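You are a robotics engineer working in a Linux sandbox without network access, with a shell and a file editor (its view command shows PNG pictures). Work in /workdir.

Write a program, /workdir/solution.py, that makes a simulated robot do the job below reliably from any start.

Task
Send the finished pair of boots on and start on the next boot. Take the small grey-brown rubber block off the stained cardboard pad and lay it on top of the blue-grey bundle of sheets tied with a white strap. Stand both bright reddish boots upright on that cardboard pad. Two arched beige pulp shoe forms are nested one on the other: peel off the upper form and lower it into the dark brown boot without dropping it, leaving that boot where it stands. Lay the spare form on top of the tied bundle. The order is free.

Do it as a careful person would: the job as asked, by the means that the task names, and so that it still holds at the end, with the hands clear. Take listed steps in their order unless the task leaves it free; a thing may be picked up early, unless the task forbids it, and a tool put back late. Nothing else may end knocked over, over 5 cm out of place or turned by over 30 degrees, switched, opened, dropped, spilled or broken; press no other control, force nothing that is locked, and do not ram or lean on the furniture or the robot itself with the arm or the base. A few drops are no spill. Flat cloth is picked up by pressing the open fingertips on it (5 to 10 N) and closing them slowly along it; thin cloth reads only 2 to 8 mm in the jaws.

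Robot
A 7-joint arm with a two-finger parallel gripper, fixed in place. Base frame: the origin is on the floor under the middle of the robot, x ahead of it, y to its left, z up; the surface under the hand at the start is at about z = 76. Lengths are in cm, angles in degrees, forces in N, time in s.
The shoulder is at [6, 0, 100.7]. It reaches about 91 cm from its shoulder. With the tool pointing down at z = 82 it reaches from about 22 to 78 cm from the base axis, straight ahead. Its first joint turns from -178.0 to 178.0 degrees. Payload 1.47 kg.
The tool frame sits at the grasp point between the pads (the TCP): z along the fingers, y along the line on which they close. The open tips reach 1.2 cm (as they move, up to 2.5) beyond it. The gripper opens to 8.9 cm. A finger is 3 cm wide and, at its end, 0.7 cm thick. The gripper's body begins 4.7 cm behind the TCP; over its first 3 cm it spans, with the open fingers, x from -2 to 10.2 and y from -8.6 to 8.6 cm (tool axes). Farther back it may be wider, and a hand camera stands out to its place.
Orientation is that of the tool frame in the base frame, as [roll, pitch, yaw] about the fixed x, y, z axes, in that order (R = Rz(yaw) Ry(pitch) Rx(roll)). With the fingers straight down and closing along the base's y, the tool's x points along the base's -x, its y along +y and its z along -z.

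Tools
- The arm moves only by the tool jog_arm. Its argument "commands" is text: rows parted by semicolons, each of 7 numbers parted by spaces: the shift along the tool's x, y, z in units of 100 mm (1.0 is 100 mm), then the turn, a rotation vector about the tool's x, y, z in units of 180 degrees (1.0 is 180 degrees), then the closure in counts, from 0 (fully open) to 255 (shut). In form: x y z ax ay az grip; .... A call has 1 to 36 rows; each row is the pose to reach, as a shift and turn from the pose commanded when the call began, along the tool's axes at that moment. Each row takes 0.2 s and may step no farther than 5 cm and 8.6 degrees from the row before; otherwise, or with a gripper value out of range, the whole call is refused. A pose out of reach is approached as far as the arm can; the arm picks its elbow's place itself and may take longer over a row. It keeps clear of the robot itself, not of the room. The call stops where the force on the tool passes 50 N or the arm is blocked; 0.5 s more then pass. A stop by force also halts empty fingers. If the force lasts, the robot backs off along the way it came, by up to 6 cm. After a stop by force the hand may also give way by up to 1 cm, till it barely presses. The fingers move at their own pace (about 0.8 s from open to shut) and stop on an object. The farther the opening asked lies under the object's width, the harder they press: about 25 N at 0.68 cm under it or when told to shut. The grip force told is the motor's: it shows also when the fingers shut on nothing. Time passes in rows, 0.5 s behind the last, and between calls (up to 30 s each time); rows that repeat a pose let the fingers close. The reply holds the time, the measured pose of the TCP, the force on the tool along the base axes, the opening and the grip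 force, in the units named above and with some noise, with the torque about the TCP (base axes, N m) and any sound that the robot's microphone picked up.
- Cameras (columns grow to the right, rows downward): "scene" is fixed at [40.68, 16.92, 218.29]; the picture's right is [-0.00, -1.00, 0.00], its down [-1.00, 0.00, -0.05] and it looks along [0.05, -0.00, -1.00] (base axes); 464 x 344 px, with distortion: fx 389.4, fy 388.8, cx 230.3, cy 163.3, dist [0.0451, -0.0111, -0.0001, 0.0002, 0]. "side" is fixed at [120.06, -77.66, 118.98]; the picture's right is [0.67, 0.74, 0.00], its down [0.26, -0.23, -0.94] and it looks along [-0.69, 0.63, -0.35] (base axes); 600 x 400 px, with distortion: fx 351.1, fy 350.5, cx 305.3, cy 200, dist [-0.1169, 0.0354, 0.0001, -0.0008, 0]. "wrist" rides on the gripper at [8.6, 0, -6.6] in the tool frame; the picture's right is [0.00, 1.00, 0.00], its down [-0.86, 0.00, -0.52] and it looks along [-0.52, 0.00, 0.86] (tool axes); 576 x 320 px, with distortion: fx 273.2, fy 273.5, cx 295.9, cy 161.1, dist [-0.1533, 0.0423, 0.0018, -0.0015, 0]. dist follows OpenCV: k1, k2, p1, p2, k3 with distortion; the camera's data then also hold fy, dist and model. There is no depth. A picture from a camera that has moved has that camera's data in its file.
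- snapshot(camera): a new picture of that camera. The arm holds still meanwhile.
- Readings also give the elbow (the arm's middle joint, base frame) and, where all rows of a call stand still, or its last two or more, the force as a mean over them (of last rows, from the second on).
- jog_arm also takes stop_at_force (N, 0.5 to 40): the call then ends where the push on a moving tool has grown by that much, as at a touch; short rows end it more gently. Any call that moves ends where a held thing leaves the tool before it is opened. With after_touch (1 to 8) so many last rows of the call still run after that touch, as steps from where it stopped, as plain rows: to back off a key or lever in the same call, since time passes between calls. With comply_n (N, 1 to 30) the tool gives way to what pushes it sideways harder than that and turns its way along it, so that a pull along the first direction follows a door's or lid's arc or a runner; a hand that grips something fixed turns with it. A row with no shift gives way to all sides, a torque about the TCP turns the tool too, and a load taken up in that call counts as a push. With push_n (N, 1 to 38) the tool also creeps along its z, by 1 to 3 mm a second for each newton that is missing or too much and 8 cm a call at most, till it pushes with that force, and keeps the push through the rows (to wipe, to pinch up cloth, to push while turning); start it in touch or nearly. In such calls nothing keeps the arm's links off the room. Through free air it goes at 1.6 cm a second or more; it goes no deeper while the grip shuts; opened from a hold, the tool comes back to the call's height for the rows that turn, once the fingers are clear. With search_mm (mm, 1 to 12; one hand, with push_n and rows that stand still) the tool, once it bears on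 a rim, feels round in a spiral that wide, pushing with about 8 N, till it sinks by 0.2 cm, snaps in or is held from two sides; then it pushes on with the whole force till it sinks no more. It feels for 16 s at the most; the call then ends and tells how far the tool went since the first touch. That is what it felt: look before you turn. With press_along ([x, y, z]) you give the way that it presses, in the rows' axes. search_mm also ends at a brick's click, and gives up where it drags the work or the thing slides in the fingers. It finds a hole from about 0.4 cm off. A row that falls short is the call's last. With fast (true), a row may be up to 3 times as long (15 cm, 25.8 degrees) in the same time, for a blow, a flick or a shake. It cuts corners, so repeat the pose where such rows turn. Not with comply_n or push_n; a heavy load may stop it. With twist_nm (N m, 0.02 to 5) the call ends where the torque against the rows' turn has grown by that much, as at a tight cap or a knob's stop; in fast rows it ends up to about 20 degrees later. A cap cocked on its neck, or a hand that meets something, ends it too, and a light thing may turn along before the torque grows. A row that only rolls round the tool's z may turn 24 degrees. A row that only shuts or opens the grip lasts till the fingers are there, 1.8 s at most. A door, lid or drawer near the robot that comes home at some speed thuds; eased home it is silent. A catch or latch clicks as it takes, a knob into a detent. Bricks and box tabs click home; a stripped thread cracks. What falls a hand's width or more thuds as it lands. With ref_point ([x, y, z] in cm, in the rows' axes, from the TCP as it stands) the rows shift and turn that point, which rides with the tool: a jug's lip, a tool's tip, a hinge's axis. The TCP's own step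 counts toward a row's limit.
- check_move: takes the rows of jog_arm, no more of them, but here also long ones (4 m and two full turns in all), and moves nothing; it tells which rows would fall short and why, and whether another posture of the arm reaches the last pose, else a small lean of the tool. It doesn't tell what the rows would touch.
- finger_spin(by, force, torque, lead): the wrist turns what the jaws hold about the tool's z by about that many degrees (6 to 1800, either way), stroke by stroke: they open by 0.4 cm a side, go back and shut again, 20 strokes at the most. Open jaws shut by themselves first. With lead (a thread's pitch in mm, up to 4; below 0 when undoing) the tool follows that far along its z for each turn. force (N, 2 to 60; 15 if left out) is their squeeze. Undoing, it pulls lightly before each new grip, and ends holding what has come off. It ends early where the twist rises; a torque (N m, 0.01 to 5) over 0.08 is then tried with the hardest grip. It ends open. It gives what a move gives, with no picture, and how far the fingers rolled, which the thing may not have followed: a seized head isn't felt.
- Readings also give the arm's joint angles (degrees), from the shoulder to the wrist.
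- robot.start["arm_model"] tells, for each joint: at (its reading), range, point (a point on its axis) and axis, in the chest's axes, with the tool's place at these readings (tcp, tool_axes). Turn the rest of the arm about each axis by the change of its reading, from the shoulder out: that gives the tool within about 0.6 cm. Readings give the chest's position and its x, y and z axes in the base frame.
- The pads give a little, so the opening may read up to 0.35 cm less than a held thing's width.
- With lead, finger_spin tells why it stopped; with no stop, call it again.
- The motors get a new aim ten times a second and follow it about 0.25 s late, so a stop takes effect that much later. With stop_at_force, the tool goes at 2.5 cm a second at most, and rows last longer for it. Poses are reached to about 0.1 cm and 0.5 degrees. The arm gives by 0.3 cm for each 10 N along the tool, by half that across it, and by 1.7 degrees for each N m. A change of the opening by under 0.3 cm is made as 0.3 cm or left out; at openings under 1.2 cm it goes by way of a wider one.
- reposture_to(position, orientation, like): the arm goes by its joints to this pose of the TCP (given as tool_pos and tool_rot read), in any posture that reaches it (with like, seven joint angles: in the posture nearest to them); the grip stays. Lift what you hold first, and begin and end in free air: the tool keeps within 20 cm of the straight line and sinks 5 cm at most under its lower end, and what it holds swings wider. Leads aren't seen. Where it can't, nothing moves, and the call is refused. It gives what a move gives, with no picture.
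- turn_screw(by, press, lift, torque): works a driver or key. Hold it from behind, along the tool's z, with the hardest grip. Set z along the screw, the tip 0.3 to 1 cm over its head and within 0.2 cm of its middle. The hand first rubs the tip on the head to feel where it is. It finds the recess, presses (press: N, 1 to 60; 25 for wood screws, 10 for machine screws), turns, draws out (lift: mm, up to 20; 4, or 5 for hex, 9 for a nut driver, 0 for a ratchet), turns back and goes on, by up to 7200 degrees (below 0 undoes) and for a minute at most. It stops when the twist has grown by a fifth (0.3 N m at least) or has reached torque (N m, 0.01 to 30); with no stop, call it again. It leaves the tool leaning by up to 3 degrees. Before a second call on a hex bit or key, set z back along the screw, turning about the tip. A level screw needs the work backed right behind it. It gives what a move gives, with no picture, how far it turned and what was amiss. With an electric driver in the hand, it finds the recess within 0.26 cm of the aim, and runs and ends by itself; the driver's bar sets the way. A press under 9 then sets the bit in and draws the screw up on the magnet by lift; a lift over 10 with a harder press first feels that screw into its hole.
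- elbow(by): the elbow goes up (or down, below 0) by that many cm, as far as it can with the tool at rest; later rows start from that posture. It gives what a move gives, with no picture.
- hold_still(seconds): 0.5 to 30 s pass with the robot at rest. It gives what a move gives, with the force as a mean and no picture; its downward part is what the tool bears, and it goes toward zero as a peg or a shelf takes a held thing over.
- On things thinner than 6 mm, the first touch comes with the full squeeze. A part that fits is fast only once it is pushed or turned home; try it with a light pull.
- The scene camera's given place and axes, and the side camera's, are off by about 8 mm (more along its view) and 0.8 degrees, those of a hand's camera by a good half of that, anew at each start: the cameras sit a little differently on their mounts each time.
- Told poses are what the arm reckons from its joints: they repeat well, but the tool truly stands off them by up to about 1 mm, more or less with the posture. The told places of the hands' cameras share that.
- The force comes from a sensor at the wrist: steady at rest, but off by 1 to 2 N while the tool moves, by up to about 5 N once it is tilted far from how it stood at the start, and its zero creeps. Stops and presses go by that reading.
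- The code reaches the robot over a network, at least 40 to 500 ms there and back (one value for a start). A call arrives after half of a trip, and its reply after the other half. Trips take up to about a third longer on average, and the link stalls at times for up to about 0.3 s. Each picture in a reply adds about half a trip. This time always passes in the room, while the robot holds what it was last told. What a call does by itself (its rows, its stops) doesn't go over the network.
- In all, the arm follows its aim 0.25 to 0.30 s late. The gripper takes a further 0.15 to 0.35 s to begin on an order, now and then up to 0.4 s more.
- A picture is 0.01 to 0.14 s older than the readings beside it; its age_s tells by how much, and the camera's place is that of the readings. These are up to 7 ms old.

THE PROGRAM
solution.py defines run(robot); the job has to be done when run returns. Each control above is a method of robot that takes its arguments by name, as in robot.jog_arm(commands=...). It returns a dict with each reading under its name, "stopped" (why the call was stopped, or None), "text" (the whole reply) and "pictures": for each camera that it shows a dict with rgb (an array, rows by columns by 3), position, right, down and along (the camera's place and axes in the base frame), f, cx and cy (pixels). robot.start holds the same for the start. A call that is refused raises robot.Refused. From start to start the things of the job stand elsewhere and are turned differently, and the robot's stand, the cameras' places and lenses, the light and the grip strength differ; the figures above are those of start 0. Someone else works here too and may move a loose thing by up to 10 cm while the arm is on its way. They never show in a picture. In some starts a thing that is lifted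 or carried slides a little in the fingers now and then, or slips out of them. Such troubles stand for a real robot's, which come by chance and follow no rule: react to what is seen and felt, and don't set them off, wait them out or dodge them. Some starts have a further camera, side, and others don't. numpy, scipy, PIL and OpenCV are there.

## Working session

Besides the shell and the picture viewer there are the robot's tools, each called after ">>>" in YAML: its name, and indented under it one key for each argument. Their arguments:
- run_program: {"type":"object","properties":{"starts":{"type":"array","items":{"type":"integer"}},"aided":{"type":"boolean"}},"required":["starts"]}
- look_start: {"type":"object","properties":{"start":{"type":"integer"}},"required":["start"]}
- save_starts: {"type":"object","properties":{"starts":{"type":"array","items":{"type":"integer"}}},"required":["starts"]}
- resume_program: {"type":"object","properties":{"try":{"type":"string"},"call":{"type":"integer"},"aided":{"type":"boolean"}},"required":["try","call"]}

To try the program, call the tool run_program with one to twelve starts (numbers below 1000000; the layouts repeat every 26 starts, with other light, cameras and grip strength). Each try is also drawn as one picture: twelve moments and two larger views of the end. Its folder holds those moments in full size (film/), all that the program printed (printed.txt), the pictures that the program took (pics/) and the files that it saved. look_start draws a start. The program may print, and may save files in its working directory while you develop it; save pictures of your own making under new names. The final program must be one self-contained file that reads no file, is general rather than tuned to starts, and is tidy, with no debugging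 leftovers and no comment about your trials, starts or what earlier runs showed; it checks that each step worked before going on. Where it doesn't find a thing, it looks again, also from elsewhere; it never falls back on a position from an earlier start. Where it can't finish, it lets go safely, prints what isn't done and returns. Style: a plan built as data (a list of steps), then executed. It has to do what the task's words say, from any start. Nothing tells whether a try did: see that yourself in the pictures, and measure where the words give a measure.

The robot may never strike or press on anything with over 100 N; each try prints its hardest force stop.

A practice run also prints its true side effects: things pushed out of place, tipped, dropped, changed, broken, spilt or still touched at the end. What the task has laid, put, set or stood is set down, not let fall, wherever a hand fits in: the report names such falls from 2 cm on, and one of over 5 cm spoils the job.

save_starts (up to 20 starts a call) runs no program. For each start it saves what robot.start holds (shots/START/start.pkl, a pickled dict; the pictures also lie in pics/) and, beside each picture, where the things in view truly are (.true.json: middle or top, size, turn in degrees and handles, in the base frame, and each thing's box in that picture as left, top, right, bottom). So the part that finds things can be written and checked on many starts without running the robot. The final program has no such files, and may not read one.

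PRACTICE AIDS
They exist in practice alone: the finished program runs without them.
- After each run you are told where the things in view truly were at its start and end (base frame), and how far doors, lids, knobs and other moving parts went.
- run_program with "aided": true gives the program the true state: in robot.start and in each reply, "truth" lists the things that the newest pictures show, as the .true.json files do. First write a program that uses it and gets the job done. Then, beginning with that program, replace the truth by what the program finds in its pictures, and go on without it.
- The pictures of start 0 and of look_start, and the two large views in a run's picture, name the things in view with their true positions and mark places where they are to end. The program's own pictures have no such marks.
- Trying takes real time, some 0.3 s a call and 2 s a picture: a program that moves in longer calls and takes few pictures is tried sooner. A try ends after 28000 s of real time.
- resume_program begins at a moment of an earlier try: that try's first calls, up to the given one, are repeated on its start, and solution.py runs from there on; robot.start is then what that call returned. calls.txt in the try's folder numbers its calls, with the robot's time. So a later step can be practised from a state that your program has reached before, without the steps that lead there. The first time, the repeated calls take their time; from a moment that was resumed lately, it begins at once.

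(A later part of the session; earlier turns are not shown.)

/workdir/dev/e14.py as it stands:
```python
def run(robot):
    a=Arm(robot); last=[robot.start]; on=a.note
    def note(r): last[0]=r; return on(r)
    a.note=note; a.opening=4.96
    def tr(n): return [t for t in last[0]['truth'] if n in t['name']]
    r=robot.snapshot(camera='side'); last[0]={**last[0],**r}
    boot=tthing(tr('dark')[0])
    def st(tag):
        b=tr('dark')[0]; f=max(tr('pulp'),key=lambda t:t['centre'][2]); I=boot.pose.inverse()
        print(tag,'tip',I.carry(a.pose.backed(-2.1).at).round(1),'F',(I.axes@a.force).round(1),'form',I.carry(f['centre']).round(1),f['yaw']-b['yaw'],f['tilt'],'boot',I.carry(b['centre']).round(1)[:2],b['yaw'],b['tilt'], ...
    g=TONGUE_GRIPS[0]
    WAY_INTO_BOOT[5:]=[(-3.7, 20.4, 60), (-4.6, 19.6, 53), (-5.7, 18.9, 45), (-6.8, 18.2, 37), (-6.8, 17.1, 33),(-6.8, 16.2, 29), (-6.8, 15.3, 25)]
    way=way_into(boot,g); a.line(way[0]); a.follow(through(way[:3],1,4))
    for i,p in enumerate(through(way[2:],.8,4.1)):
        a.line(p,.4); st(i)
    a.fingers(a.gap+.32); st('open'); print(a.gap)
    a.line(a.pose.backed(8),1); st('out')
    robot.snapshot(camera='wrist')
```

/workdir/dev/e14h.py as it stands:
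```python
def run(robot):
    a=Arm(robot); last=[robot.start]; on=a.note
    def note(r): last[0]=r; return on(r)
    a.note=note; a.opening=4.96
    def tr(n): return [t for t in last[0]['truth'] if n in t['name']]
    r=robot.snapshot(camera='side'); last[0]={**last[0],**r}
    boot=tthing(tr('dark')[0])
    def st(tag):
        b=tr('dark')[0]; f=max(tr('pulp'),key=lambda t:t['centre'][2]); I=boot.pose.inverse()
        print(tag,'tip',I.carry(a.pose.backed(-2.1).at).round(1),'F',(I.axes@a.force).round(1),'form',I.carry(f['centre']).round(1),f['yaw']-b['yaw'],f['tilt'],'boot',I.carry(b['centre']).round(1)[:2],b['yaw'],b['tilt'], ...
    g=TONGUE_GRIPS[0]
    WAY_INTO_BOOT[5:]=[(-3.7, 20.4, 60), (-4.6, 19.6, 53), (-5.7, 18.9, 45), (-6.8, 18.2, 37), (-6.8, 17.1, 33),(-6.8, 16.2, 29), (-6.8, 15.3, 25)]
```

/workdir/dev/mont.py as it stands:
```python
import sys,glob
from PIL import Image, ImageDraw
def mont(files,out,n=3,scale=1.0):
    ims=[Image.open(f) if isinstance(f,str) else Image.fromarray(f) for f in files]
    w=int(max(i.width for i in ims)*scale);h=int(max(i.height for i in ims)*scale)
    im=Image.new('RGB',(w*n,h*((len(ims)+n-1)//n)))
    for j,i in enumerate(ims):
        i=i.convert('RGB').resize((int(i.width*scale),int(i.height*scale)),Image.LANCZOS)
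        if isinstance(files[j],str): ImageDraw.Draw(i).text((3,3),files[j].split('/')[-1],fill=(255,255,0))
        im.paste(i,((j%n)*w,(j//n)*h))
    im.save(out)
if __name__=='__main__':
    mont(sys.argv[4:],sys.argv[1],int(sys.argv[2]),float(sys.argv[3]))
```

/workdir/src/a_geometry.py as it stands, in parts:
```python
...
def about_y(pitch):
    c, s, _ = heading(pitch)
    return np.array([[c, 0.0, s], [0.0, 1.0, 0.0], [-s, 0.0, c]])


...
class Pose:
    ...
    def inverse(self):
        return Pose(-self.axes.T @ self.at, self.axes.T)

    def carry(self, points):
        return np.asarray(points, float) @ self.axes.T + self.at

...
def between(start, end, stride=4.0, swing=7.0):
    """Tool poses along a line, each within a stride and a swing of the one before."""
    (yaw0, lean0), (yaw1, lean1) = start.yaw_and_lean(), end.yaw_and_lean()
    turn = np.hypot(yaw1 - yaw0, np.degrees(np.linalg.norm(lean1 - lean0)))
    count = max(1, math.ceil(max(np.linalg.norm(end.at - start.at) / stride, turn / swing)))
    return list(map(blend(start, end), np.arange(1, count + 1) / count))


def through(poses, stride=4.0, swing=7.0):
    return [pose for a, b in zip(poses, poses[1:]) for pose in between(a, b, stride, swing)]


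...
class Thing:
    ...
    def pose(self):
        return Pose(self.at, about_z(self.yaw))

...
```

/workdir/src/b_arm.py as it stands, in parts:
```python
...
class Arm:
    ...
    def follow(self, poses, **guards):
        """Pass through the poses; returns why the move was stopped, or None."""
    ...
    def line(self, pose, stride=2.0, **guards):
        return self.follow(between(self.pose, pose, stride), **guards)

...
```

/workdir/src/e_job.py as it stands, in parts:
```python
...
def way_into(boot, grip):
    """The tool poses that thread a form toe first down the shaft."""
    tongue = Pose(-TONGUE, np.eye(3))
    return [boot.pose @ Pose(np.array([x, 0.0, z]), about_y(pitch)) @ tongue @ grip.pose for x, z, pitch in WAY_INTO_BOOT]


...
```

>>> resume_program:
  try: "022_start0"
  call: 91
  aided: true

```text
start 0: the program ran to its end; ended at 210 s after 28 calls; force stops 0; side effects: boot a r was pushed out of place; boot a r is still touched; form next is still touched; picture: runs/024_start0/film.png
truly, at the start (base frame, cm): crepe rubber block middle [77.9, -29.9, 77.0], turned 78.0 degrees; tied sheet bundle top [38.3, 59.0, 81.5], turned 107.0 degrees; reddish right boot middle [38.4, -26.3, 85.8], turned -23.0 degrees; stained cardboard pad middle [75.5, -17.1, 75.7], turned 78.0 degrees; reddish left boot middle [40.5, -16.9, 85.9], turned -16.0 degrees; pulp shoe form middle [35.7, -41.1, 81.3], turned 10.0 degrees; dark right boot middle [38.4, 16.5, 85.8], turned 43.0 degrees; pulp shoe form middle [35.7, -41.1, 80.9], turned 10.0 degrees
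truly, at the end (base frame, cm): crepe rubber block middle [38.8, 50.9, 82.6], turned 152.0 degrees; tied sheet bundle top [38.3, 59.0, 81.5], turned 107.0 degrees; reddish right boot middle [77.6, -7.7, 85.7], turned 38.0 degrees; stained cardboard pad middle [75.5, -17.1, 75.7], turned 78.0 degrees; reddish left boot middle [73.7, -26.2, 85.7], turned 38.0 degrees; pulp shoe form middle [36.0, 14.5, 92.8], turned 44.0 degrees; dark right boot middle [37.3, 15.8, 91.2], turned 43.0 degrees; pulp shoe form middle [35.7, -41.1, 80.9], turned 10.0 degrees
0 tip [-4.5 -0.1 25.9] F [ 0.  -0.4 -0.2] form [-3.7  0.  18.8] 0.0 64 boot [0.  0.1] 43.0 0 
1 tip [-4.2  0.  25.3] F [ 0.2 -0.2 -0.1] form [-3.4  0.  18.3] 0.0 63 boot [0.  0.1] 43.0 0 
2 tip [-3.8  0.1 24.7] F [ 0.1 -0.2 -0.1] form [-3.  -0.  17.6] 0.0 64 boot [0.  0.1] 43.0 0 
3 tip [-3.5 -0.  24.2] F [ 0.  -0.3 -0.2] form [-2.8 -0.  17.2] 0.0 64 boot [0.  0.1] 43.0 0 
4 tip [-3.2 -0.  23.6] F [-0.2 -0.2  0. ] form [-2.5 -0.1 16.5] 0.0 65 boot [0.  0.1] 43.0 0 
5 tip [-2.9 -0.  23. ] F [ 0.2 -0.4 -0.2] form [-2.2 -0.  15.9] 0.0 65 boot [0.  0.1] 43.0 0 
6 tip [-3.1 -0.  22.2] F [ 0.2 -0.2  0. ] form [-2.3 -0.1 15.2] 0.0 64 boot [0.  0.1] 43.0 0 
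7 tip [-3.   0.1 21.4] F [ 0.2 -0.4  0. ] form [-2.   0.1 14.4] 0.0 62 boot [0.  0.1] 43.0 0 
8 tip [-3.4 -0.  20.9] F [0.  0.  0.1] form [-2.  -0.  13.9] 0.0 59 boot [0.  0.1] 43.0 0 
9 tip [-3.7  0.  20.4] F [ 0.2 -0.2  0.2] form [-2.1  0.1 13.5] 0.0 57 boot [0.  0.1] 43.0 0 
10 tip [-4.1 -0.1 20. ] F [0.4 0.1 0. ] form [-2.1 -0.1 13.2] 0.0 54 boot [0.  0.1] 43.0 0 
11 tip [-4.7  0.  19.6] F [-0.3 -0.5 -0.5] form [-2.3  0.1 12.9] 0.0 50 boot [0.  0.1] 43.0 0 
12 tip [-5.1  0.  19.3] F [ 0.2 -0.1 -0.3] form [-2.2 -0.  12.8] 0.0 46 boot [0.  0.1] 43.0 0 
13 tip [-5.6 -0.  18.9] F [ 0.7 -0.1  1.6] form [-2.2 -0.  12.7] 0.0 42 boot [0.  0.1] 43.0 0 
14 tip [-6.2 -0.  18.8] F [1.1 0.6 4.9] form [-2.2 -0.  12.9] 0.0 36 boot [0.  0.1] 43.0 0 
15 tip [-6.7 -0.  18.3] F [ 1.2 -0.5  7.4] form [-2.2 -0.  12.9] 0.0 31 boot [0.  0.1] 43.0 0 
16 tip [-6.8 -0.1 17.8] F [ 2.3 -0.4  9. ] form [-2.2 -0.  12.7] 0.0 31 boot [0.  0.1] 43.0 0 
17 tip [-6.7 -0.  17.1] F [ 2.2 -1.   9.9] form [-2.2 -0.  12.4] 0.0 32 boot [0.  0.1] 43.0 0 
18 tip [-6.8  0.  16.8] F [ 2.5 -0.3 11.7] form [-2.2 -0.  12.2] 0.0 32 boot [0.  0.1] 43.0 0 
19 tip [-6.7 -0.  16.6] F [-0.6  2.9 21.4] form [-2.2 -0.  12. ] 0.0 32 boot [0.  0.1] 43.0 0 
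20 tip [-6.7 -0.  16.5] F [-3.7  2.9 34.3] form [-2.1 -0.1 12. ] 0.0 32 boot [0.  0.1] 43.0 0 
21 tip [-6.5 -0.  15.9] F [-4.6  4.8 41.9] form [-2.  -0.  11.3] 0.0 35 boot [0.  0.1] 43.0 0 
open tip [-6.5 -0.1 15.9] F [-0.3 -0.2 -0.2] form [-1.9  0.  11.3] 0.0 34 boot [0.1 0.1] 43.0 0 
5.87
out tip [-7.7  0.2 21.4] F [-0.1 -0.2 -4.6] form [-3.1  0.3 16.8] 1.0 34 boot [-1.3  0.4] 43.0 1
```

```bash
cd /workdir && for d in 011 012 013 014 015; do echo == $d; cut -c1-170 runs/${d}_start3/printed.txt | tail -16; done | head -60; cut -c1-150 runs/008_start0/printed.txt | head -5
```

```text
== 011
 t 29.6 [42.28, 14.95, 112.74] [179.8, 26.8, 9.9] F [-0.1, 0.3, 0.1] T [-0.08, -0.03, 0.03] gap 4.99 24.2 q [-5.3, 9.4, 28.2, 79.1, 1.8, 118.7, 14.2] STOP None
(-6, 32, 72) gap 4.99 F[-0.2  0.1 -0.2] form [-5.3 -0.3 25.9] dy-2 t68 boot [47.9, 16.1, 85.8] y10 t0 
(-5, 29, 72) gap 4.99 F[-0.2  0.3  0.1] form [-4.4 -0.1 22.9] dy-1 t68 boot [47.9, 16.1, 85.8] y10 t0 
(-3.8, 26, 72) gap 4.99 F[-0.1  0.4 -0.1] form [-3.1 -0.2 19.9] dy-1 t68 boot [47.9, 16.1, 85.8] y10 t0 
(-3.1, 24, 72) gap 4.99 F[0.1 0.3 0. ] form [-2.5 -0.2 17.9] dy-2 t68 boot [47.9, 16.1, 85.8] y10 t0 
(-3.0, 22, 72) gap 4.99 F[-0.3  0.5 -0.1] form [-2.4 -0.3 15.9] dy-2 t68 boot [47.9, 16.1, 85.8] y10 t0 
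(-3.3, 20.5, 68) gap 4.99 F[-0.2  0.2  0.2] form [-2.3 -0.1 14.5] dy-1 t64 boot [47.9, 16.1, 85.8] y10 t0 
(-3.8, 19.5, 62) gap 4.99 F[-0.1  0.4  0.2] form [-2.1 -0.2 13.7] dy-1 t58 boot [47.9, 16.1, 85.8] y10 t0 
(-4.4, 18.7, 55) gap 4.99 F[-0.5  0.3 -0.2] form [-2.  -0.3 13.1] dy-1 t51 boot [47.9, 16.1, 85.8] y10 t0 
(-5, 18, 48) gap 4.99 F[0.3 0.  0. ] form [-2.  -0.2 12.7] dy-1 t44 boot [47.9, 16.1, 85.8] y10 t0 
(-5.6, 17.5, 42) gap 4.99 F[-0.2 -0.1 -0.2] form [-2.  -0.3 12.5] dy-1 t38 boot [47.9, 16.1, 85.8] y10 t0 
(-6.2, 17, 36) gap 4.99 F[0.  0.6 0.1] form [-2.1 -0.2 12.5] dy-1 t32 boot [47.9, 16.1, 85.8] y10 t0 
(-6.6, 16.5, 31) gap 4.99 F[ 0.1 -0.   0.1] form [-2.2 -0.2 12.4] dy-1 t26 boot [47.9, 16.1, 85.8] y10 t0 
(-6.8, 16, 27) gap 4.99 F[1.5 0.3 2. ] form [-2.  -0.3 12.2] dy-1 t23 boot [47.9, 16.1, 85.8] y10 t0 
open gap 5.31 F[-0.8  0.3  1.7] form [-3.5 -0.5  8.7] dy-2 t15 boot [47.9, 16.1, 85.8] y10 t0 
back gap 5.36 F[-0.1  0.  -0.1] form [-3.5 -0.4  8.7] dy-3 t15 boot [47.6, 16.0, 85.8] y10 t0 
== 012
time_s: 18.2
tool_pos: [64.3, -35.27, 90.75]
tool_rot: [180.0, 0.0, 10.0]
contact_force: [-0.2, 0.4, 0.1]
wrist_torque: [-0.06, -0.03, 0.0]
finger_gap: 7.55
gripper_force: 0.0
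joint angles: [-25.0, 49
== 013
time_s: 29.6
tool_pos: [42.29, 14.95, 112.74]
tool_rot: [179.8, 26.8, 9.9]
contact_force: [-0.1, 0.3, 0.1]
wrist_torque: [-0.08, -0.03, 0.03]
finger_gap: 4.99
gripper_force: 23.8
joint angles: [-5.3, 
== 014
time_s: 23.1
tool_pos: [57.3, -36.33, 83.16]
tool_rot: [-179.7, -44.7, 9.9]
contact_force: [-0.4, 0.1, 0.2]
mean force: [-0.19, 0.02, 0.16]
wrist_torque: [0.06, 0.0, -0.01]
finger_gap: 4.99
gripper_fo
== 015
45 -5.9 7.0 (5.41, 8.0) 5.41 [0.  0.1 3. ] 3
45 -6.4 7.7 (5.09, 8.5) 5.09 [0.  0.  2.8] 3
45 -6.4 8.5 (1.44, 0.1) 1.44 [-0.1  0.   0. ] 3
45 -5.0 6.2 (5.44, 10.5) 5.44 [-0.1  0.   3. ] 4
45 -5 7 (5.12, 10.9) 5.12 [0.1 0.  3. ] 4
45 -6.8 6.2 (5.31, 7.8) 5.31 [0.2 0.  2.8] 3
65 -6.5 6.2 (5.41, 7.6) 5.41 [-0.1 -0.1  2.9] 4
65 -6.5 7 (5.12, 11.2) 5.12 [0.1 0.  2.9] 4
65 -7 7.7 (4.67, 7.2) 4.67 [0.  0.  2.9] 3
65 -7 8.3 (4.32, 6.4) 4.32 [0.1 0.  3. ] 3
25 -5.9 7 (5.47, 13.9) 5.47 [0.1 0.  2.9] 3
25 -5.9 7.8 (5.15, 9.4) 5.63 [-0.7  0.   0. ] 3
25 -6.4 8.5 (1.44, 0.2) 1.44 [ 0.5 -0.1  0. ] 3
90 -7 6 (5.28, 6.6) 5.28 [0.1 0.1 3. ] 4
90 -7 7 (4.96, 7.9) 4.96 [0.1 0.  3. ] 3
inner -6.84 17.6 6.92 0.0 [-0.5, -0.7, 1.3] [38.2, 16.3, 85.8] y43 t0
inner -8.3 17.6 6.95 0.0 [-0.5, 0.3, 1.0] [37.9, 16.1, 85.8] y43 t0
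inner -5.3 17.6 6.84 0.1 [-0.5, -0.1, -3.2] [38.0, 16.0, 85.9] y44 t0
inner -6.84 16 4.24 0.1 [1.1, -0.5, -0.1] [38.6, 15.5, 85.8] y46 t0
outer gap 7.88 24.5 [0.5, -0.1, 0.2] [38.6, 15.5, 85.8] y46 t0 > [38.6, 15.5, 85.8] y46 t0
```

```bash
cd /workdir && python3 - <<'E'
import numpy as np
d=np.load('data/boothull.npz'); print({k:d[k].shape for k in d})
E
sed -n 1,60p dev/hull.py
```

```text
{'V': (150, 70, 105), 'gx': (150,), 'gy': (70,), 'gz': (105,)}
import sys; sys.path.insert(0,'dev')
from cam import *
from mont import mont
from scipy import ndimage as ni
from scipy.optimize import minimize
def Rz(d): return Rot.from_euler('z',d,degrees=True).as_matrix()
def carve(cams,masks,org,yaw,gx,gy,gz,miss=0):
    G=np.stack(np.meshgrid(gx,gy,gz,indexing='ij'),-1); P=G.reshape(-1,3)@Rz(yaw).T+org
    out=np.zeros(len(P),int)
    for c,m in zip(cams,masks):
        uv=np.round(c.proj(P)).astype(int); ok=(uv[:,0]>=0)&(uv[:,0]<576)&(uv[:,1]>=0)&(uv[:,1]<320)
        out[ok]+=~m[uv[ok,1],uv[ok,0]]
    return (out<=miss).reshape(G.shape[:3])
def view(V,gx,gy,gz,s=30):
    ims=[]
    for ax,(a,b) in ((1,(gx,gz)),(2,(gx,gy)),(0,(gy,gz))):
        t=V.sum(ax).T[::-1].astype(float); im=np.where(t>0,60+195*t/t.max(),0).astype(np.uint8)
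        k=s*(a[1]-a[0]); im=cv2.cvtColor(cv2.resize(im,None,fx=k,fy=k,interpolation=cv2.INTER_NEAREST),cv2.COLOR_GRAY2RGB)
        for x in range(int(np.ceil(a[0])),int(a[-1])+1):
            if x%2==0: u=int((x-a[0])*s+k/2); cv2.line(im,(u,0),(u,2000),(0,120,0)); cv2.putText(im,str(x),(u+2,12),0,.4,(255,255,0))
        for y in range(int(np.ceil(b[0])),int(b[-1])+1):
            if y%2==0: v=int((b[-1]-y)*s+k/2); cv2.line(im,(0,v),(2000,v),(0,120,0)); cv2.putText(im,str(y),(2,v-2),0,.4,(255,255,0))
        ims.append(im)
    return ims
S=pickle.load(open('data/boot0.pkl','rb'))[1:19]
bc=[Cam(s['pic'],np.array([0.023,0.079,0.057,0.048,-0.049,-0.364])) for s in S]
ms=[]
for c in bc:
    f=cv2.GaussianBlur(c.rgb.astype(np.float32),(0,0),.6); r,g,b=f.transpose(2,0,1)
    ms.append(ni.binary_fill_holes(ni.binary_closing(((r>1.15*g+3)&(g<1.25*b+5))|(f.max(2)<48),iterations=2)))
gx,gy,gz=np.arange(-15,15,.2),np.arange(-7,7,.2),np.arange(0,21,.2)
org=np.array([38.4,16.5,76.0])
V=carve(bc,ms,org,43,gx,gy,gz,1); ims=view(V,gx,gy,gz,25); np.savez('data/boothull',V=V,gx=gx,gy=gy,gz=gz)
for z in (0.6,2,3,4,5,6,7,8,9,10,11,12,14,16):
    s=V[:,:,int(round(z/.2))]; i,j=np.nonzero(s); print('z',z,'x',gx[i].min().round(1),gx[i].max().round(1),' '.join('%d:[%.1f %.1f]'%(x,gy[s[int((x+15)/.2+.5)]].min(),gy[s[int((x+15)/.2+.5)]].max()) for x in (-11,-8,-5,-2,1,4,7,10,12) if s[int((x+15)/.2+.5)].any()))
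# rim
ridge=[]
for c in bc:
    g=np.log(c.rgb.astype(np.float32).mean(2)+10); t=g-cv2.morphologyEx(g,cv2.MORPH_OPEN,np.ones((5,5))); ridge.append(np.minimum(t,.5))
th=np.linspace(0,2*np.pi,80,endpoint=False)
def rim(x): return np.column_stack([x[0]+x[2]*np.cos(th),x[1]+x[3]*np.sin(th)+x[7]*np.sin(2*th)+x[8]*np.sin(3*th)+x[9]*np.cos(th),x[4]+x[5]*np.cos(th)+x[6]*np.cos(2*th)])
x=np.array([-6.5,0,5.6,3.8,17,0,0,0,0,0])
for sg in (3,1.5,.7):
    B=[cv2.GaussianBlur(r,(0,0),sg) for r in ridge]
    f=lambda x:-sum(ni.map_coordinates(b,c.proj(rim(x)@Rz(43).T+org).T[::-1],order=1).mean() for c,b in zip(bc,B))
    x=minimize(f,x,method='L-BFGS-B',options=dict(eps=1e-2)).x; print(x.round(2),f(x))
S=pickle.load(open('data/form3.pkl','rb'))
fc=[Cam(s['pic'],np.array([0.137,-0.363,-0.244,0.405,-0.332,0.314])) for s in S]
ms=[]
for c in fc:
    f=cv2.GaussianBlur(c.rgb.astype(np.float32),(0,0),.6); r,g,b=f.transpose(2,0,1)
    ms.append(ni.binary_fill_holes(ni.binary_closing(((g>1.07*b)&(r>.95*g)&(r<1.35*g))|(f.max(2)<25),iterations=1)))
gx,gy,gz=np.arange(-10,10,.1),np.arange(-5,5,.1),np.arange(-1,12,.1)
V=carve(fc,ms,np.array([45.7,-26.1,76]),10,gx,gy,gz,0); ims+=view(V,gx,gy,gz,37.5); np.savez('data/formhull',V=V,gx=gx,gy=gy,gz=gz)
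for z in (0.3,1,2,3,4,5,6,7,8,9,10):
    s=V[:,:,int(round((z+1)/.1))]; i,j=np.nonzero(s)
    if len(i): print('z',z,'x',gx[i].min().round(1),gx[i].max().round(1),' '.join('%d:[%.1f %.1f]'%(x,gy[s[int((x+10)/.1+.5)]].min(),gy[s[int((x+10)/.1+.5)]].max()) for x in (-7,-6,-5,-4,-2,0,2,4,6,7) if s[int((x+10)/.1+.5)].any()))
mont(ims,'dev/m.png',3,.8)
```

```bash
cd /workdir && cat dev/e14h.py > dev/e14.py && cat >> dev/e14.py <<'E'
    def P(x,z,th): return boot.pose@Pose(np.array([x,0,z]),about_y(th))@Pose(np.array([0,0,-4.9]),np.eye(3))@g.pose
    def now():
        f=max(tr('pulp'),key=lambda t:t['centre'][2]); c=boot.pose.inverse().carry(f['centre']); b=tr('dark')[0]
        return c[0],c[2],f['tilt']+3
    def probe(p,tag):
        s=a.follow(between(a.pose,p,.12,1),stop_at_force=1.5); n=now()
        print(tag,'%.1f %.1f %d'%n,'corner',(np.array([n[0],0,n[1]])+about_y(n[2])@[-3.3,0,-4.9]).round(1)[::2],(boot.pose.axes.T@a.force).round(1),'touch' if s else 'free'); return n
    way=way_into(boot,g); a.line(way[0]); a.follow(through(way[:5],1,4))
    for th,z0 in ((65,14.4),(50,13.4),(38,13.6),(26,14.0)):
        a.follow(between(a.pose,P(-2.2,z0,th),.3,2))
        x1=probe(P(0.5,z0,th),'front')[0]; x0=probe(P(-6,z0,th),'back ')[0]
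        for x in (x0+.6,(x0+x1)/2,x1-.6):
            a.line(P(x,z0,th),.4); probe(P(x,z0-3.5,th),'  down'); a.line(P(x,z0,th),.4)
        a.line(P(-2.2,z0,th),.4)
    st('end')
E
cat src/a_geometry.py src/b_arm.py dev/c_aided.py src/d_choice.py src/e_job.py dev/e14.py > solution.py
```

```text
(no output)
```

>>> resume_program:
  try: "022_start0"
  call: 91
  aided: true

```text
start 0: the program ran to its end; ended at 305 s after 56 calls; force stops 0; side effects: boot a r was pushed out of place; boot a r is still touched; picture: runs/025_start0/film.png
truly, at the start (base frame, cm): crepe rubber block middle [77.9, -29.9, 77.0], turned 78.0 degrees; tied sheet bundle top [38.3, 59.0, 81.5], turned 107.0 degrees; reddish right boot middle [38.4, -26.3, 85.8], turned -23.0 degrees; stained cardboard pad middle [75.5, -17.1, 75.7], turned 78.0 degrees; reddish left boot middle [40.5, -16.9, 85.9], turned -16.0 degrees; pulp shoe form middle [35.7, -41.1, 81.3], turned 10.0 degrees; dark right boot middle [38.4, 16.5, 85.8], turned 43.0 degrees; pulp shoe form middle [35.7, -41.1, 80.9], turned 10.0 degrees
truly, at the end (base frame, cm): crepe rubber block middle [38.8, 50.9, 82.6], turned 152.0 degrees; tied sheet bundle top [38.3, 59.0, 81.5], turned 107.0 degrees; reddish right boot middle [77.6, -7.7, 85.7], turned 38.0 degrees; stained cardboard pad middle [75.5, -17.1, 75.7], turned 78.0 degrees; reddish left boot middle [73.7, -26.2, 85.7], turned 38.0 degrees; pulp shoe form middle [18.0, 5.3, 85.6], turned 39.0 degrees; dark right boot middle [20.3, 7.5, 84.7], turned 76.0 degrees; pulp shoe form middle [35.7, -41.1, 80.9], turned 10.0 degrees
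front -1.6 14.2 80 corner [-7.  16.6] [-0.3 -0.3  0.3] free
back  -2.9 14.2 80 corner [-8.3 16.6] [ 0.2 -0.4  0.2] touch
  down -3.7 14.4 77 corner [-9.3 16.5] [ 0.4 -0.1  0. ] touch
  down -4.0 14.3 78 corner [-9.4 16.5] [-0.1 -0.3 -0.2] touch
  down -3.8 14.3 77 corner [-9.3 16.4] [ 0.6 -0.   0.1] touch
front -6.9 12.9 90 corner [-11.8  16.2] [ 1.  -0.2  0.5] touch
back  -7.0 12.9 89 corner [-12.   16.1] [-0.8 -0.6 -0.2] touch
  down -11.5 12.7 91 corner [-16.4  16.1] [-1.1 -0.  -1. ] touch
  down -11.9 12.9 89 corner [-16.8  16.1] [ 0.3 -0.1  0.1] touch
  down -12.6 12.8 90 corner [-17.5  16.1] [-1.5  0.2 -1.4] touch
front -11.2 12.8 96 corner [-15.7  16.6] [-0.4 -0.1 -0.2] free
back  -11.1 12.8 95 corner [-15.7  16.5] [ 0.1  0.1 -0.2] touch
  down -13.4 16.6 48 corner [-19.3  15.8] [ 1.5 -0.  -0.5] touch
  down -14.1 16.6 48 corner [-19.9  15.8] [ 1.1 -0.4 -0.7] touch
  down -14.7 16.6 48 corner [-20.5  15.8] [ 1.  -0.2 -0.6] touch
front -14.7 16.5 48 corner [-20.6  15.7] [-0.2  0.2  0. ] free
back  -14.7 16.5 48 corner [-20.6  15.7] [0.1 0.1 0. ] free
  down -22.8 14.9 46 corner [-28.6  13.9] [-0.1 -0.  -0.2] touch
  down -22.1 9.8 75 corner [-27.7  11.7] [-0.3 -0.   0.1] free
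  down -22.3 9.7 76 corner [-27.9  11.7] [-0.2  0.3  0. ] free
end tip [-7.4 -0.  18.7] F [-0.4  0.3  0.1] form [-22.6   5.9   9.6] -37.0 74 boot [-19.4   5.9] 76.0 26
```

```bash
cd /workdir; ls; ls src dev runs; wc -l src/*.py dev/*.py
```

```text
data
dev
pics
runs
shots
solution.py
src
start0
dev:
ba.py
body.py
c_aided.py
cam.py
e1.py
e10.py
e11.py
e12.py
e13.py
e14.py
e14h.py
e2.py
e3.py
e4.py
e5.py
e6.py
e7.py
e8.py
e9.py
hull.py
lib0.py
m.png
m_scene0.png
m_scene1.png
m_side.png
m_wrist0.png
m_wrist1.png
mont.py
t.py
t2.py
tab.py
truth.py
v1.py
z_rec.py

runs:
003_start3
004_start3
005_start0
006_start3
007_start3
008_start0
009_start3
010_start2
011_start3
012_start3
013_start3
014_start3
015_start3
016_start0
016_start1
016_start2
016_start3
016_start4
016_start5
016_start6
016_start7
017_start0
018_start12
019_start12
020_start0
020_start6
021_start0
022_start0
022_start6
023_start0
024_start0
025_start0

src:
a_geometry.py
b_arm.py
d_choice.py
e_job.py
  334 src/a_geometry.py
   70 src/b_arm.py
  178 src/d_choice.py
  208 src/e_job.py
   35 dev/ba.py
   16 dev/body.py
   44 dev/c_aided.py
   20 dev/cam.py
   15 dev/e1.py
   12 dev/e10.py
   18 dev/e11.py
   10 dev/e12.py
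   14 dev/e13.py
   27 dev/e14.py
   12 dev/e14h.py
   14 dev/e2.py
   19 dev/e3.py
   21 dev/e4.py
   15 dev/e5.py
   32 dev/e6.py
   34 dev/e7.py
   28 dev/e8.py
   11 dev/e9.py
   58 dev/hull.py
  144 dev/lib0.py
   13 dev/mont.py
   26 dev/t.py
    7 dev/t2.py
   11 dev/tab.py
   16 dev/truth.py
    7 dev/v1.py
   21 dev/z_rec.py
 1490 total
```

```bash
cd /workdir; cat src/a_geometry.py src/b_arm.py
```

```text
"""Clear the pad, stand the finished boots on it and put a shoe form into the next boot.

Lengths are in cm, angles in degrees and forces in N, all in the robot's base frame.
A thing's own frame has x toward its toe (or along its length) and its origin under its middle.
"""
import heapq
import math
from dataclasses import dataclass, replace
from functools import cache
from itertools import product

import cv2
import numpy as np
from scipy import ndimage
from scipy.optimize import minimize
from scipy.spatial import cKDTree
from scipy.spatial.transform import Rotation

# ---------------------------------------------------------------- geometry

UP = np.array([0.0, 0.0, 1.0])
FINGERS_DOWN = np.diag([1.0, -1.0, -1.0])
SHOULDER = np.array([6.0, 0.0, 100.7])


class Setback(Exception):
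    """A step did not work out and has to be begun anew."""


def unit(v):
    v = np.asarray(v, float)
    return v / np.sqrt((v * v).sum(-1, keepdims=True) + 1e-18)


def wrap(angle, period=360.0):
    return (angle + period / 2) % period - period / 2


def heading(yaw):
    return np.array([np.cos(np.radians(yaw)), np.sin(np.radians(yaw)), 0.0])


def about_z(yaw):
    c, s, _ = heading(yaw)
    return np.array([[c, -s, 0.0], [s, c, 0.0], [0.0, 0.0, 1.0]])


def about_y(pitch):
    c, s, _ = heading(pitch)
    return np.array([[c, 0.0, s], [0.0, 1.0, 0.0], [-s, 0.0, c]])


def pitched(yaw, pitch):
    """Tool axes with the fingers pointing toward yaw, pitch below level, the camera ahead."""
    return about_z(yaw) @ about_y(pitch - 90.0) @ FINGERS_DOWN


def bearing(point):
    return np.degrees(np.arctan2(point[1] - SHOULDER[1], point[0] - SHOULDER[0]))


def grid(*axes):
    return np.stack(np.meshgrid(*axes, indexing="ij"), -1).reshape(-1, len(axes)).astype(float)


@dataclass(frozen=True, eq=False)
class Pose:
    at: np.ndarray
    axes: np.ndarray

    def __matmul__(self, other):
        return Pose(self.at + self.axes @ other.at, self.axes @ other.axes)

    def inverse(self):
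        return Pose(-self.axes.T @ self.at, self.axes.T)

    def carry(self, points):
        return np.asarray(points, float) @ self.axes.T + self.at

    def shifted(self, by):
        return Pose(self.at + by, self.axes)

    def raised(self, by):
        return self.shifted(by * UP)

    def backed(self, by):
        return self.shifted(-by * self.axes[:, 2])

    def yaw_and_lean(self):
        """A tool pose as a turn about the vertical, within half a turn of the arm, and a lean."""
        _, _, z, w = Rotation.from_matrix(self.axes @ FINGERS_DOWN).as_quat()
        yaw = bearing(self.at) + wrap(2 * np.degrees(np.arctan2(z, w)) - bearing(self.at))
        return yaw, Rotation.from_matrix(about_z(-yaw) @ self.axes @ FINGERS_DOWN).as_rotvec()


def blend(start, end, arc=False):
    """The tool pose at any share of a move; the hand turns the way that spares its last joint."""
    (yaw0, lean0), (yaw1, lean1) = start.yaw_and_lean(), end.yaw_and_lean()
    swing = bearing(end.at) - bearing(start.at) if arc else 0.0
    near, far = start.at - SHOULDER, about_z(-swing) @ (end.at - SHOULDER)

    def pose_at(share):
        lean = Rotation.from_rotvec(lean0 + share * (lean1 - lean0)).as_matrix()
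        return Pose(SHOULDER + about_z(share * swing) @ (near + share * (far - near)),
                    about_z(yaw0 + share * (yaw1 - yaw0)) @ lean @ FINGERS_DOWN)
    return pose_at


def between(start, end, stride=4.0, swing=7.0):
    """Tool poses along a line, each within a stride and a swing of the one before."""
    (yaw0, lean0), (yaw1, lean1) = start.yaw_and_lean(), end.yaw_and_lean()
    turn = np.hypot(yaw1 - yaw0, np.degrees(np.linalg.norm(lean1 - lean0)))
    count = max(1, math.ceil(max(np.linalg.norm(end.at - start.at) / stride, turn / swing)))
    return list(map(blend(start, end), np.arange(1, count + 1) / count))


def through(poses, stride=4.0, swing=7.0):
    return [pose for a, b in zip(poses, poses[1:]) for pose in between(a, b, stride, swing)]


# ---------------------------------------------------------------- the things

LEDGE_Z, BELT_Z, PAD_Z, BUNDLE_Z = 76.0, 75.5, 75.9, 81.5
PAD_HALF = np.array([22.5, 11.25])
BUNDLE_HALF = np.array([20.0, 14.0])
BLOCK_HALF, BLOCK_HEIGHT = np.array([3.9, 2.6]), 2.2
SHAFT_X, SHAFT_HALF, RIM_Z = -6.84, np.array([6.14, 3.85]), 17.1


def rim(scale=1.0, count=48):
    """The top edge of a boot's shaft."""
    t = np.linspace(0, 2 * np.pi, count, endpoint=False)
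    return np.column_stack([SHAFT_X + scale * SHAFT_HALF[0] * np.cos(t), scale * SHAFT_HALF[1] * np.sin(t),
                            RIM_Z + 0.16 * np.cos(t) + 0.35 * np.cos(2 * t)])


def arch(foot_x, foot_z, half_width, top_x, top_z, squareness=0.75):
    """A rounded cross-section from one lower edge over the top to the other."""
    t = np.linspace(0, np.pi, 13)
    rise = np.abs(np.sin(t)) ** squareness
    return np.column_stack([foot_x + (top_x - foot_x) * rise,
                            half_width * np.sign(np.cos(t)) * np.abs(np.cos(t)) ** squareness,
                            foot_z + (top_z - foot_z) * rise])


SOLE = np.array([(x, side * y, 0.0) for side in (-1, 1) for x, y in
                 [(-13.0, 0.8), (-12, 2.5), (-10, 3.8), (-8, 4.2), (-4, 4.2), (0, 4.7), (4, 5.15),
                  (7, 5.0), (10, 4.0), (12, 2.7), (13.4, 0.8)]])
VAMP = [arch(x, 2.5, half_width, x, top) for x, half_width, top in
        [(-2, 3.9, 12.5), (1, 4.2, 10.2), (4, 4.4, 8.7), (7, 4.2, 8.0), (10, 3.4, 6.9), (12, 2.1, 5.3),
         (12.8, 0.6, 3.8)]]
BOOT = np.vstack([SOLE, SOLE + 2 * UP, *VAMP, *[rim(1.0, 24) - drop * UP for drop in (0, 3, 6, 9, 12)],
                  [[-13.3, 0, 18.6], [-13.4, 0, 19.7]]])
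FORM_ARCHES = [arch(*section, squareness=0.6) for section in
               [(7.6, 0.0, 2.0, 7.1, 2.9), (6.2, 0.0, 2.7, 5.6, 3.9), (3.0, 0.0, 2.95, 3.0, 4.6),
                (0.0, 0.0, 3.1, 0.0, 5.1), (-3.2, 0.0, 3.2, -2.2, 5.7), (-5.0, 2.0, 3.05, -4.4, 6.5),
                (-6.4, 4.6, 2.8, -6.2, 7.7), (-7.3, 6.8, 2.4, -8.0, 9.4)]]
FORM = np.vstack(FORM_ARCHES)
BLOCK = grid([-3.9, 0, 3.9], [-2.6, 0, 2.6], [0, BLOCK_HEIGHT])
SHAPES = {"boot": BOOT, "form": FORM, "block": BLOCK,
          "pad": grid([-PAD_HALF[0], PAD_HALF[0]], [-PAD_HALF[1], PAD_HALF[1]], [0]),
          "bundle": grid(np.linspace(-20, 20, 21), np.linspace(-14, 14, 15), [-3, 0])}


@dataclass(frozen=True)
class Thing:
    """Where a thing stands; z is its foot, or the top of the pad and of the bundle."""
    kind: str
    x: float
    y: float
    z: float
    yaw: float

    @property
    def at(self):
        return np.array([self.x, self.y, self.z])

    @property
    def pose(self):
        return Pose(self.at, about_z(self.yaw))

    @property
    def points(self):
        return self.pose.carry(SHAPES[self.kind])

    @property
    def half(self):
        return SHAPES[self.kind][:, :2].max(0)

    def margin(self, points):
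        """How far the points lie inside the edge of this pad or bundle."""
        return float((self.half - np.abs(self.pose.inverse().carry(points)[..., :2])).min())


# ---------------------------------------------------------------- reach and clearance

UPPER_ARM, FOREARM, WRIST_OFFSET, HAND_LENGTH = 29.77, 35.12, 7.6, 24.7
UPPER_ARM_SKEW, FOREARM_SKEW = 10.16, 12.75
SHORTEST_STRETCH, LONGEST_STRETCH = 17.0, 64.2
WRIST_ROLL_LIMIT = 160.0
FULL_GAP = 8.88
STAND_POST = grid([-11.0, -9.0], [15.5, 17.5], np.arange(76, 160, 3))
CAMERA = Pose(np.array([8.6, 0.0, -6.6]),
              np.array([[0.0, -0.8562, -0.5166], [1.0, 0.0, 0.0], [0.0, -0.5166, 0.8562]]))


def stretch(at, along):
    """The least distance from shoulder to wrist for tool points and finger directions."""
    back = SHOULDER - (at - HAND_LENGTH * along)
    axial = (back * along).sum(-1)
    return np.hypot(axial, np.sqrt(np.maximum((back ** 2).sum(-1) - axial ** 2, 0)) - WRIST_OFFSET)


@cache
def hand_balls(gap):
    """Balls (x, y, z, radius) that cover the hand, in the tool frame, the fingers first."""
    half = gap / 2
    fingers = [(x, s * (half + 0.5), z, 0.8) for s in (-1, 1) for x in (-0.8, 0.8) for z in (1.2, -1.2)]
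    links = [(0, s * y, z, r) for s in (-1, 1) for y, z, r in
             [(half + 1.3, -3.5, 1.5), (half + 2.6, -6.2, 1.7), (2.0, -8.2, 3.0)]]
    body = [(0, 0, -13, 4.3), (0, 0, -19, 4.6), (0, 0, -HAND_LENGTH, 4.6), (-5.3, 0, -12.5, 2.3), (9, 0, -7.5, 2.7)]
    return np.array(fingers + links + body, float)


FINGER_BALLS = 8


def arm_frame(pose):
    """Elbow, wrist, forearm direction and wrist hinge with the elbow straight up; None out of reach."""
    along = pose.axes[:, 2]
    flange = pose.at - HAND_LENGTH * along
    ahead = heading(bearing(flange))
    upright = UP * (ahead @ along) - ahead * along[2]
    forearm = unit(flange - SHOULDER)
    for _ in range(3):
        across = forearm - along * (forearm @ along)
        outward = unit(across + upright * (0.1 - 2 * min(across @ upright, 0.0)))
        wrist = flange - WRIST_OFFSET * outward
        span = np.linalg.norm(wrist - SHOULDER)
        if not SHORTEST_STRETCH < span < LONGEST_STRETCH:
            return None
        line = (wrist - SHOULDER) / span
        above = unit(UP - line * line[2])
        foot = (UPPER_ARM ** 2 - FOREARM ** 2 + span ** 2) / (2 * span)
        height = np.sqrt(UPPER_ARM ** 2 - foot ** 2)
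        slope = -np.radians(FOREARM_SKEW) - np.arctan2(height, span - foot)
        forearm = line * np.cos(slope) + above * np.sin(slope)
    if (wrist - SHOULDER) @ ahead < 12 or outward @ pose.axes[:, 0] < np.cos(np.radians(WRIST_ROLL_LIMIT)):
        return None
    return SHOULDER + foot * line + height * above, wrist, forearm, outward


def angle_about(axis, start, end):
    return np.degrees(np.arctan2(np.cross(start, end) @ axis, start @ end))


def elbow_up_joints(pose):
    elbow, wrist, forearm, outward = arm_frame(pose)
    right, hinge = heading(bearing(wrist) - 90), np.cross(pose.axes[:, 2], outward)
    shoulder = angle_about(-right, UP, elbow - SHOULDER) - UPPER_ARM_SKEW
    return [bearing(wrist), shoulder, 0.0, angle_about(-right, UP, forearm) % 360 - shoulder,
            angle_about(forearm, right, hinge), angle_about(-hinge, forearm, pose.axes[:, 2]),
            angle_about(pose.axes[:, 2], outward, pose.axes[:, 0])]


def arm_balls(pose, gap):
    """Balls that cover hand and arm, or None for a pose out of reach."""
    frame = arm_frame(pose)
    if frame is None:
        return None
    elbow, wrist, forearm, _ = frame
    right = heading(bearing(wrist) - 90)
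    centres = [(SHOULDER + elbow) / 2, (SHOULDER + 3 * elbow) / 4, elbow, elbow + 7 * right,
               wrist - 29 * forearm + 6 * right, wrist - 24 * forearm, wrist - 19 * forearm, wrist - 14 * forearm,
               wrist - 7 * forearm + 5 * right, wrist + 5 * right, wrist]
    hand = hand_balls(gap)
    return np.vstack([np.column_stack([pose.carry(hand[:, :3]), hand[:, 3]]),
                      np.column_stack([centres, np.full(len(centres), 5.0)])])


class Obstacles:
    def __init__(self, things):
        self.tree = cKDTree(np.vstack([STAND_POST] + [thing.points for thing in things if thing.kind != "pad"]))

    def distance(self, points):
        return min(self.tree.query(points, distance_upper_bound=8.0)[0].min(), 8.0)

    def room(self, pose, gap, load=None):
        """The least clearance of arm, hand and load (points in the tool frame); -inf out of reach."""
        balls = arm_balls(pose, gap)
        if balls is None:
            return -np.inf
        rooms = [(self.tree.query(balls[:, :3])[0] - balls[:, 3]).min(),
                 (balls[FINGER_BALLS:, 2] - balls[FINGER_BALLS:, 3]).min() - BELT_Z]
        if load is not None:
            points = pose.carry(load)
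            rooms += [self.distance(points), 2 * (points[:, 2].min() - LEDGE_Z)]
        return min(rooms)


def route(start, end, obstacles, gap, load, wanted_room):
    """Tool poses round the shoulder, swerving up or aside where that is needed to keep clear."""
    stride = 3.0
    last = max(len(between(start, end, stride, 6.0)), 2)
    pose_at = blend(start, end, arc=True)

    def place(node):
        return pose_at(node[0] / last).shifted(stride * np.array(node[1:]))

    @cache
    def room(node):
        return obstacles.room(place(node), gap, load)

    first, goal = (0, 0, 0, 0), (last, 0, 0, 0)
    moves = [move for move in product((0, 1), *[(-1, 0, 1)] * 3) if 0 < np.abs(move).sum() <= 2]
    least_room = min(room(first), room(goal), 1.5) - 0.3
    frontier, visited = [(0.0, 0.0, [first])], set()
    while frontier and len(visited) < 3000:
        _, cost, nodes = heapq.heappop(frontier)
        node = nodes[-1]
        if node == goal:
            smooth = ndimage.convolve1d(np.array(nodes, float), [0.2, 0.6, 0.2], axis=0)
            return through([start] + [place(node) for node in smooth[1:-1]] + [end], 4.6, 8.0)
        if node in visited:
            continue
        visited.add(node)
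        for move in moves:
            new = tuple(a + b for a, b in zip(node, move))
            if new in visited or new[0] > last or new[3] < 0 or not room(new) > least_room:
                continue
            toll = 1 + 0.05 * new[3] + 12 * max(1 - room(new) / wanted_room, 0) ** 2
            total = cost + toll * math.dist(new, node)
            heapq.heappush(frontier, (total + 1.7 * math.dist(new, goal), total, nodes + [new]))
    raise Setback("there is no clear way for the arm")


# ---------------------------------------------------------------- the arm

STAY = Pose(np.zeros(3), np.eye(3))
ROWS_PER_CALL, ROWS_PER_LEG = 36, 12


class Arm:
    """The robot's arm and gripper, driven by poses in the base frame."""

    def __init__(self, robot):
        self.robot = robot
        self.opening = FULL_GAP
        self.note(robot.start)

    def note(self, reply):
        self.pose = Pose(np.array(reply["tool_pos"], float),
                         Rotation.from_euler("xyz", reply["tool_rot"], degrees=True).as_matrix())
        self.gap, self.squeeze = reply["finger_gap"], reply["gripper_force"]
        self.force = np.array(reply["contact_force"], float)
        self.joints = reply["joint angles"]
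        return reply.get("stopped")

    def jog(self, offsets, **guards):
        closure = round(255 * (1 - self.opening / FULL_GAP))
        rows = [np.r_[offset.at / 10, Rotation.from_matrix(offset.axes).as_rotvec() / np.pi] for offset in offsets]
        commands = "; ".join(" ".join(f"{value:.5f}" for value in row) + f" {closure}" for row in rows)
        return self.note(self.robot.jog_arm(commands=commands, **guards))

    def follow(self, poses, **guards):
        """Pass through the poses; returns why the move was stopped, or None."""
        for first in range(0, len(poses), ROWS_PER_CALL - 1):
            lead_in = between(self.pose, poses[first], 4.8, 8.3)
            here = self.pose.inverse()
            stopped = self.jog([here @ pose for pose in lead_in + poses[first + 1:first + ROWS_PER_CALL - 1]], **guards)
            if stopped:
                return stopped
        return None

    def cruise(self, poses):
        """Follow poses through free air, bringing the elbow back up whenever it drifts aside."""
        for first in range(0, len(poses), ROWS_PER_LEG):
            leg = poses[first:first + ROWS_PER_LEG]
            stopped = self.follow(leg)
            if not stopped and abs(self.joints[2]) > 12 and arm_frame(leg[-1]):
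                stopped = self.square_up(leg[-1])
            if stopped:
                return stopped
        return None

    def line(self, pose, stride=2.0, **guards):
        return self.follow(between(self.pose, pose, stride), **guards)

    def fingers(self, opening):
        self.opening = float(np.clip(opening, 0.0, FULL_GAP))
        return self.jog([STAY])

    def close_gently(self, widest, narrowest):
        """Close in small steps until the fingers press lightly."""
        for opening in np.arange(widest, narrowest, -0.32):
            self.fingers(opening)
            if self.squeeze > 6:
                break

    def square_up(self, pose):
        """Go to a pose in free air with the elbow up and the wrist unwound."""
        angles = Rotation.from_matrix(pose.axes).as_euler("xyz", degrees=True)
        return self.note(self.robot.reposture_to(position=pose.at.tolist(), orientation=angles.tolist(),
                                                 like=[float(angle) for angle in elbow_up_joints(pose)]))
```

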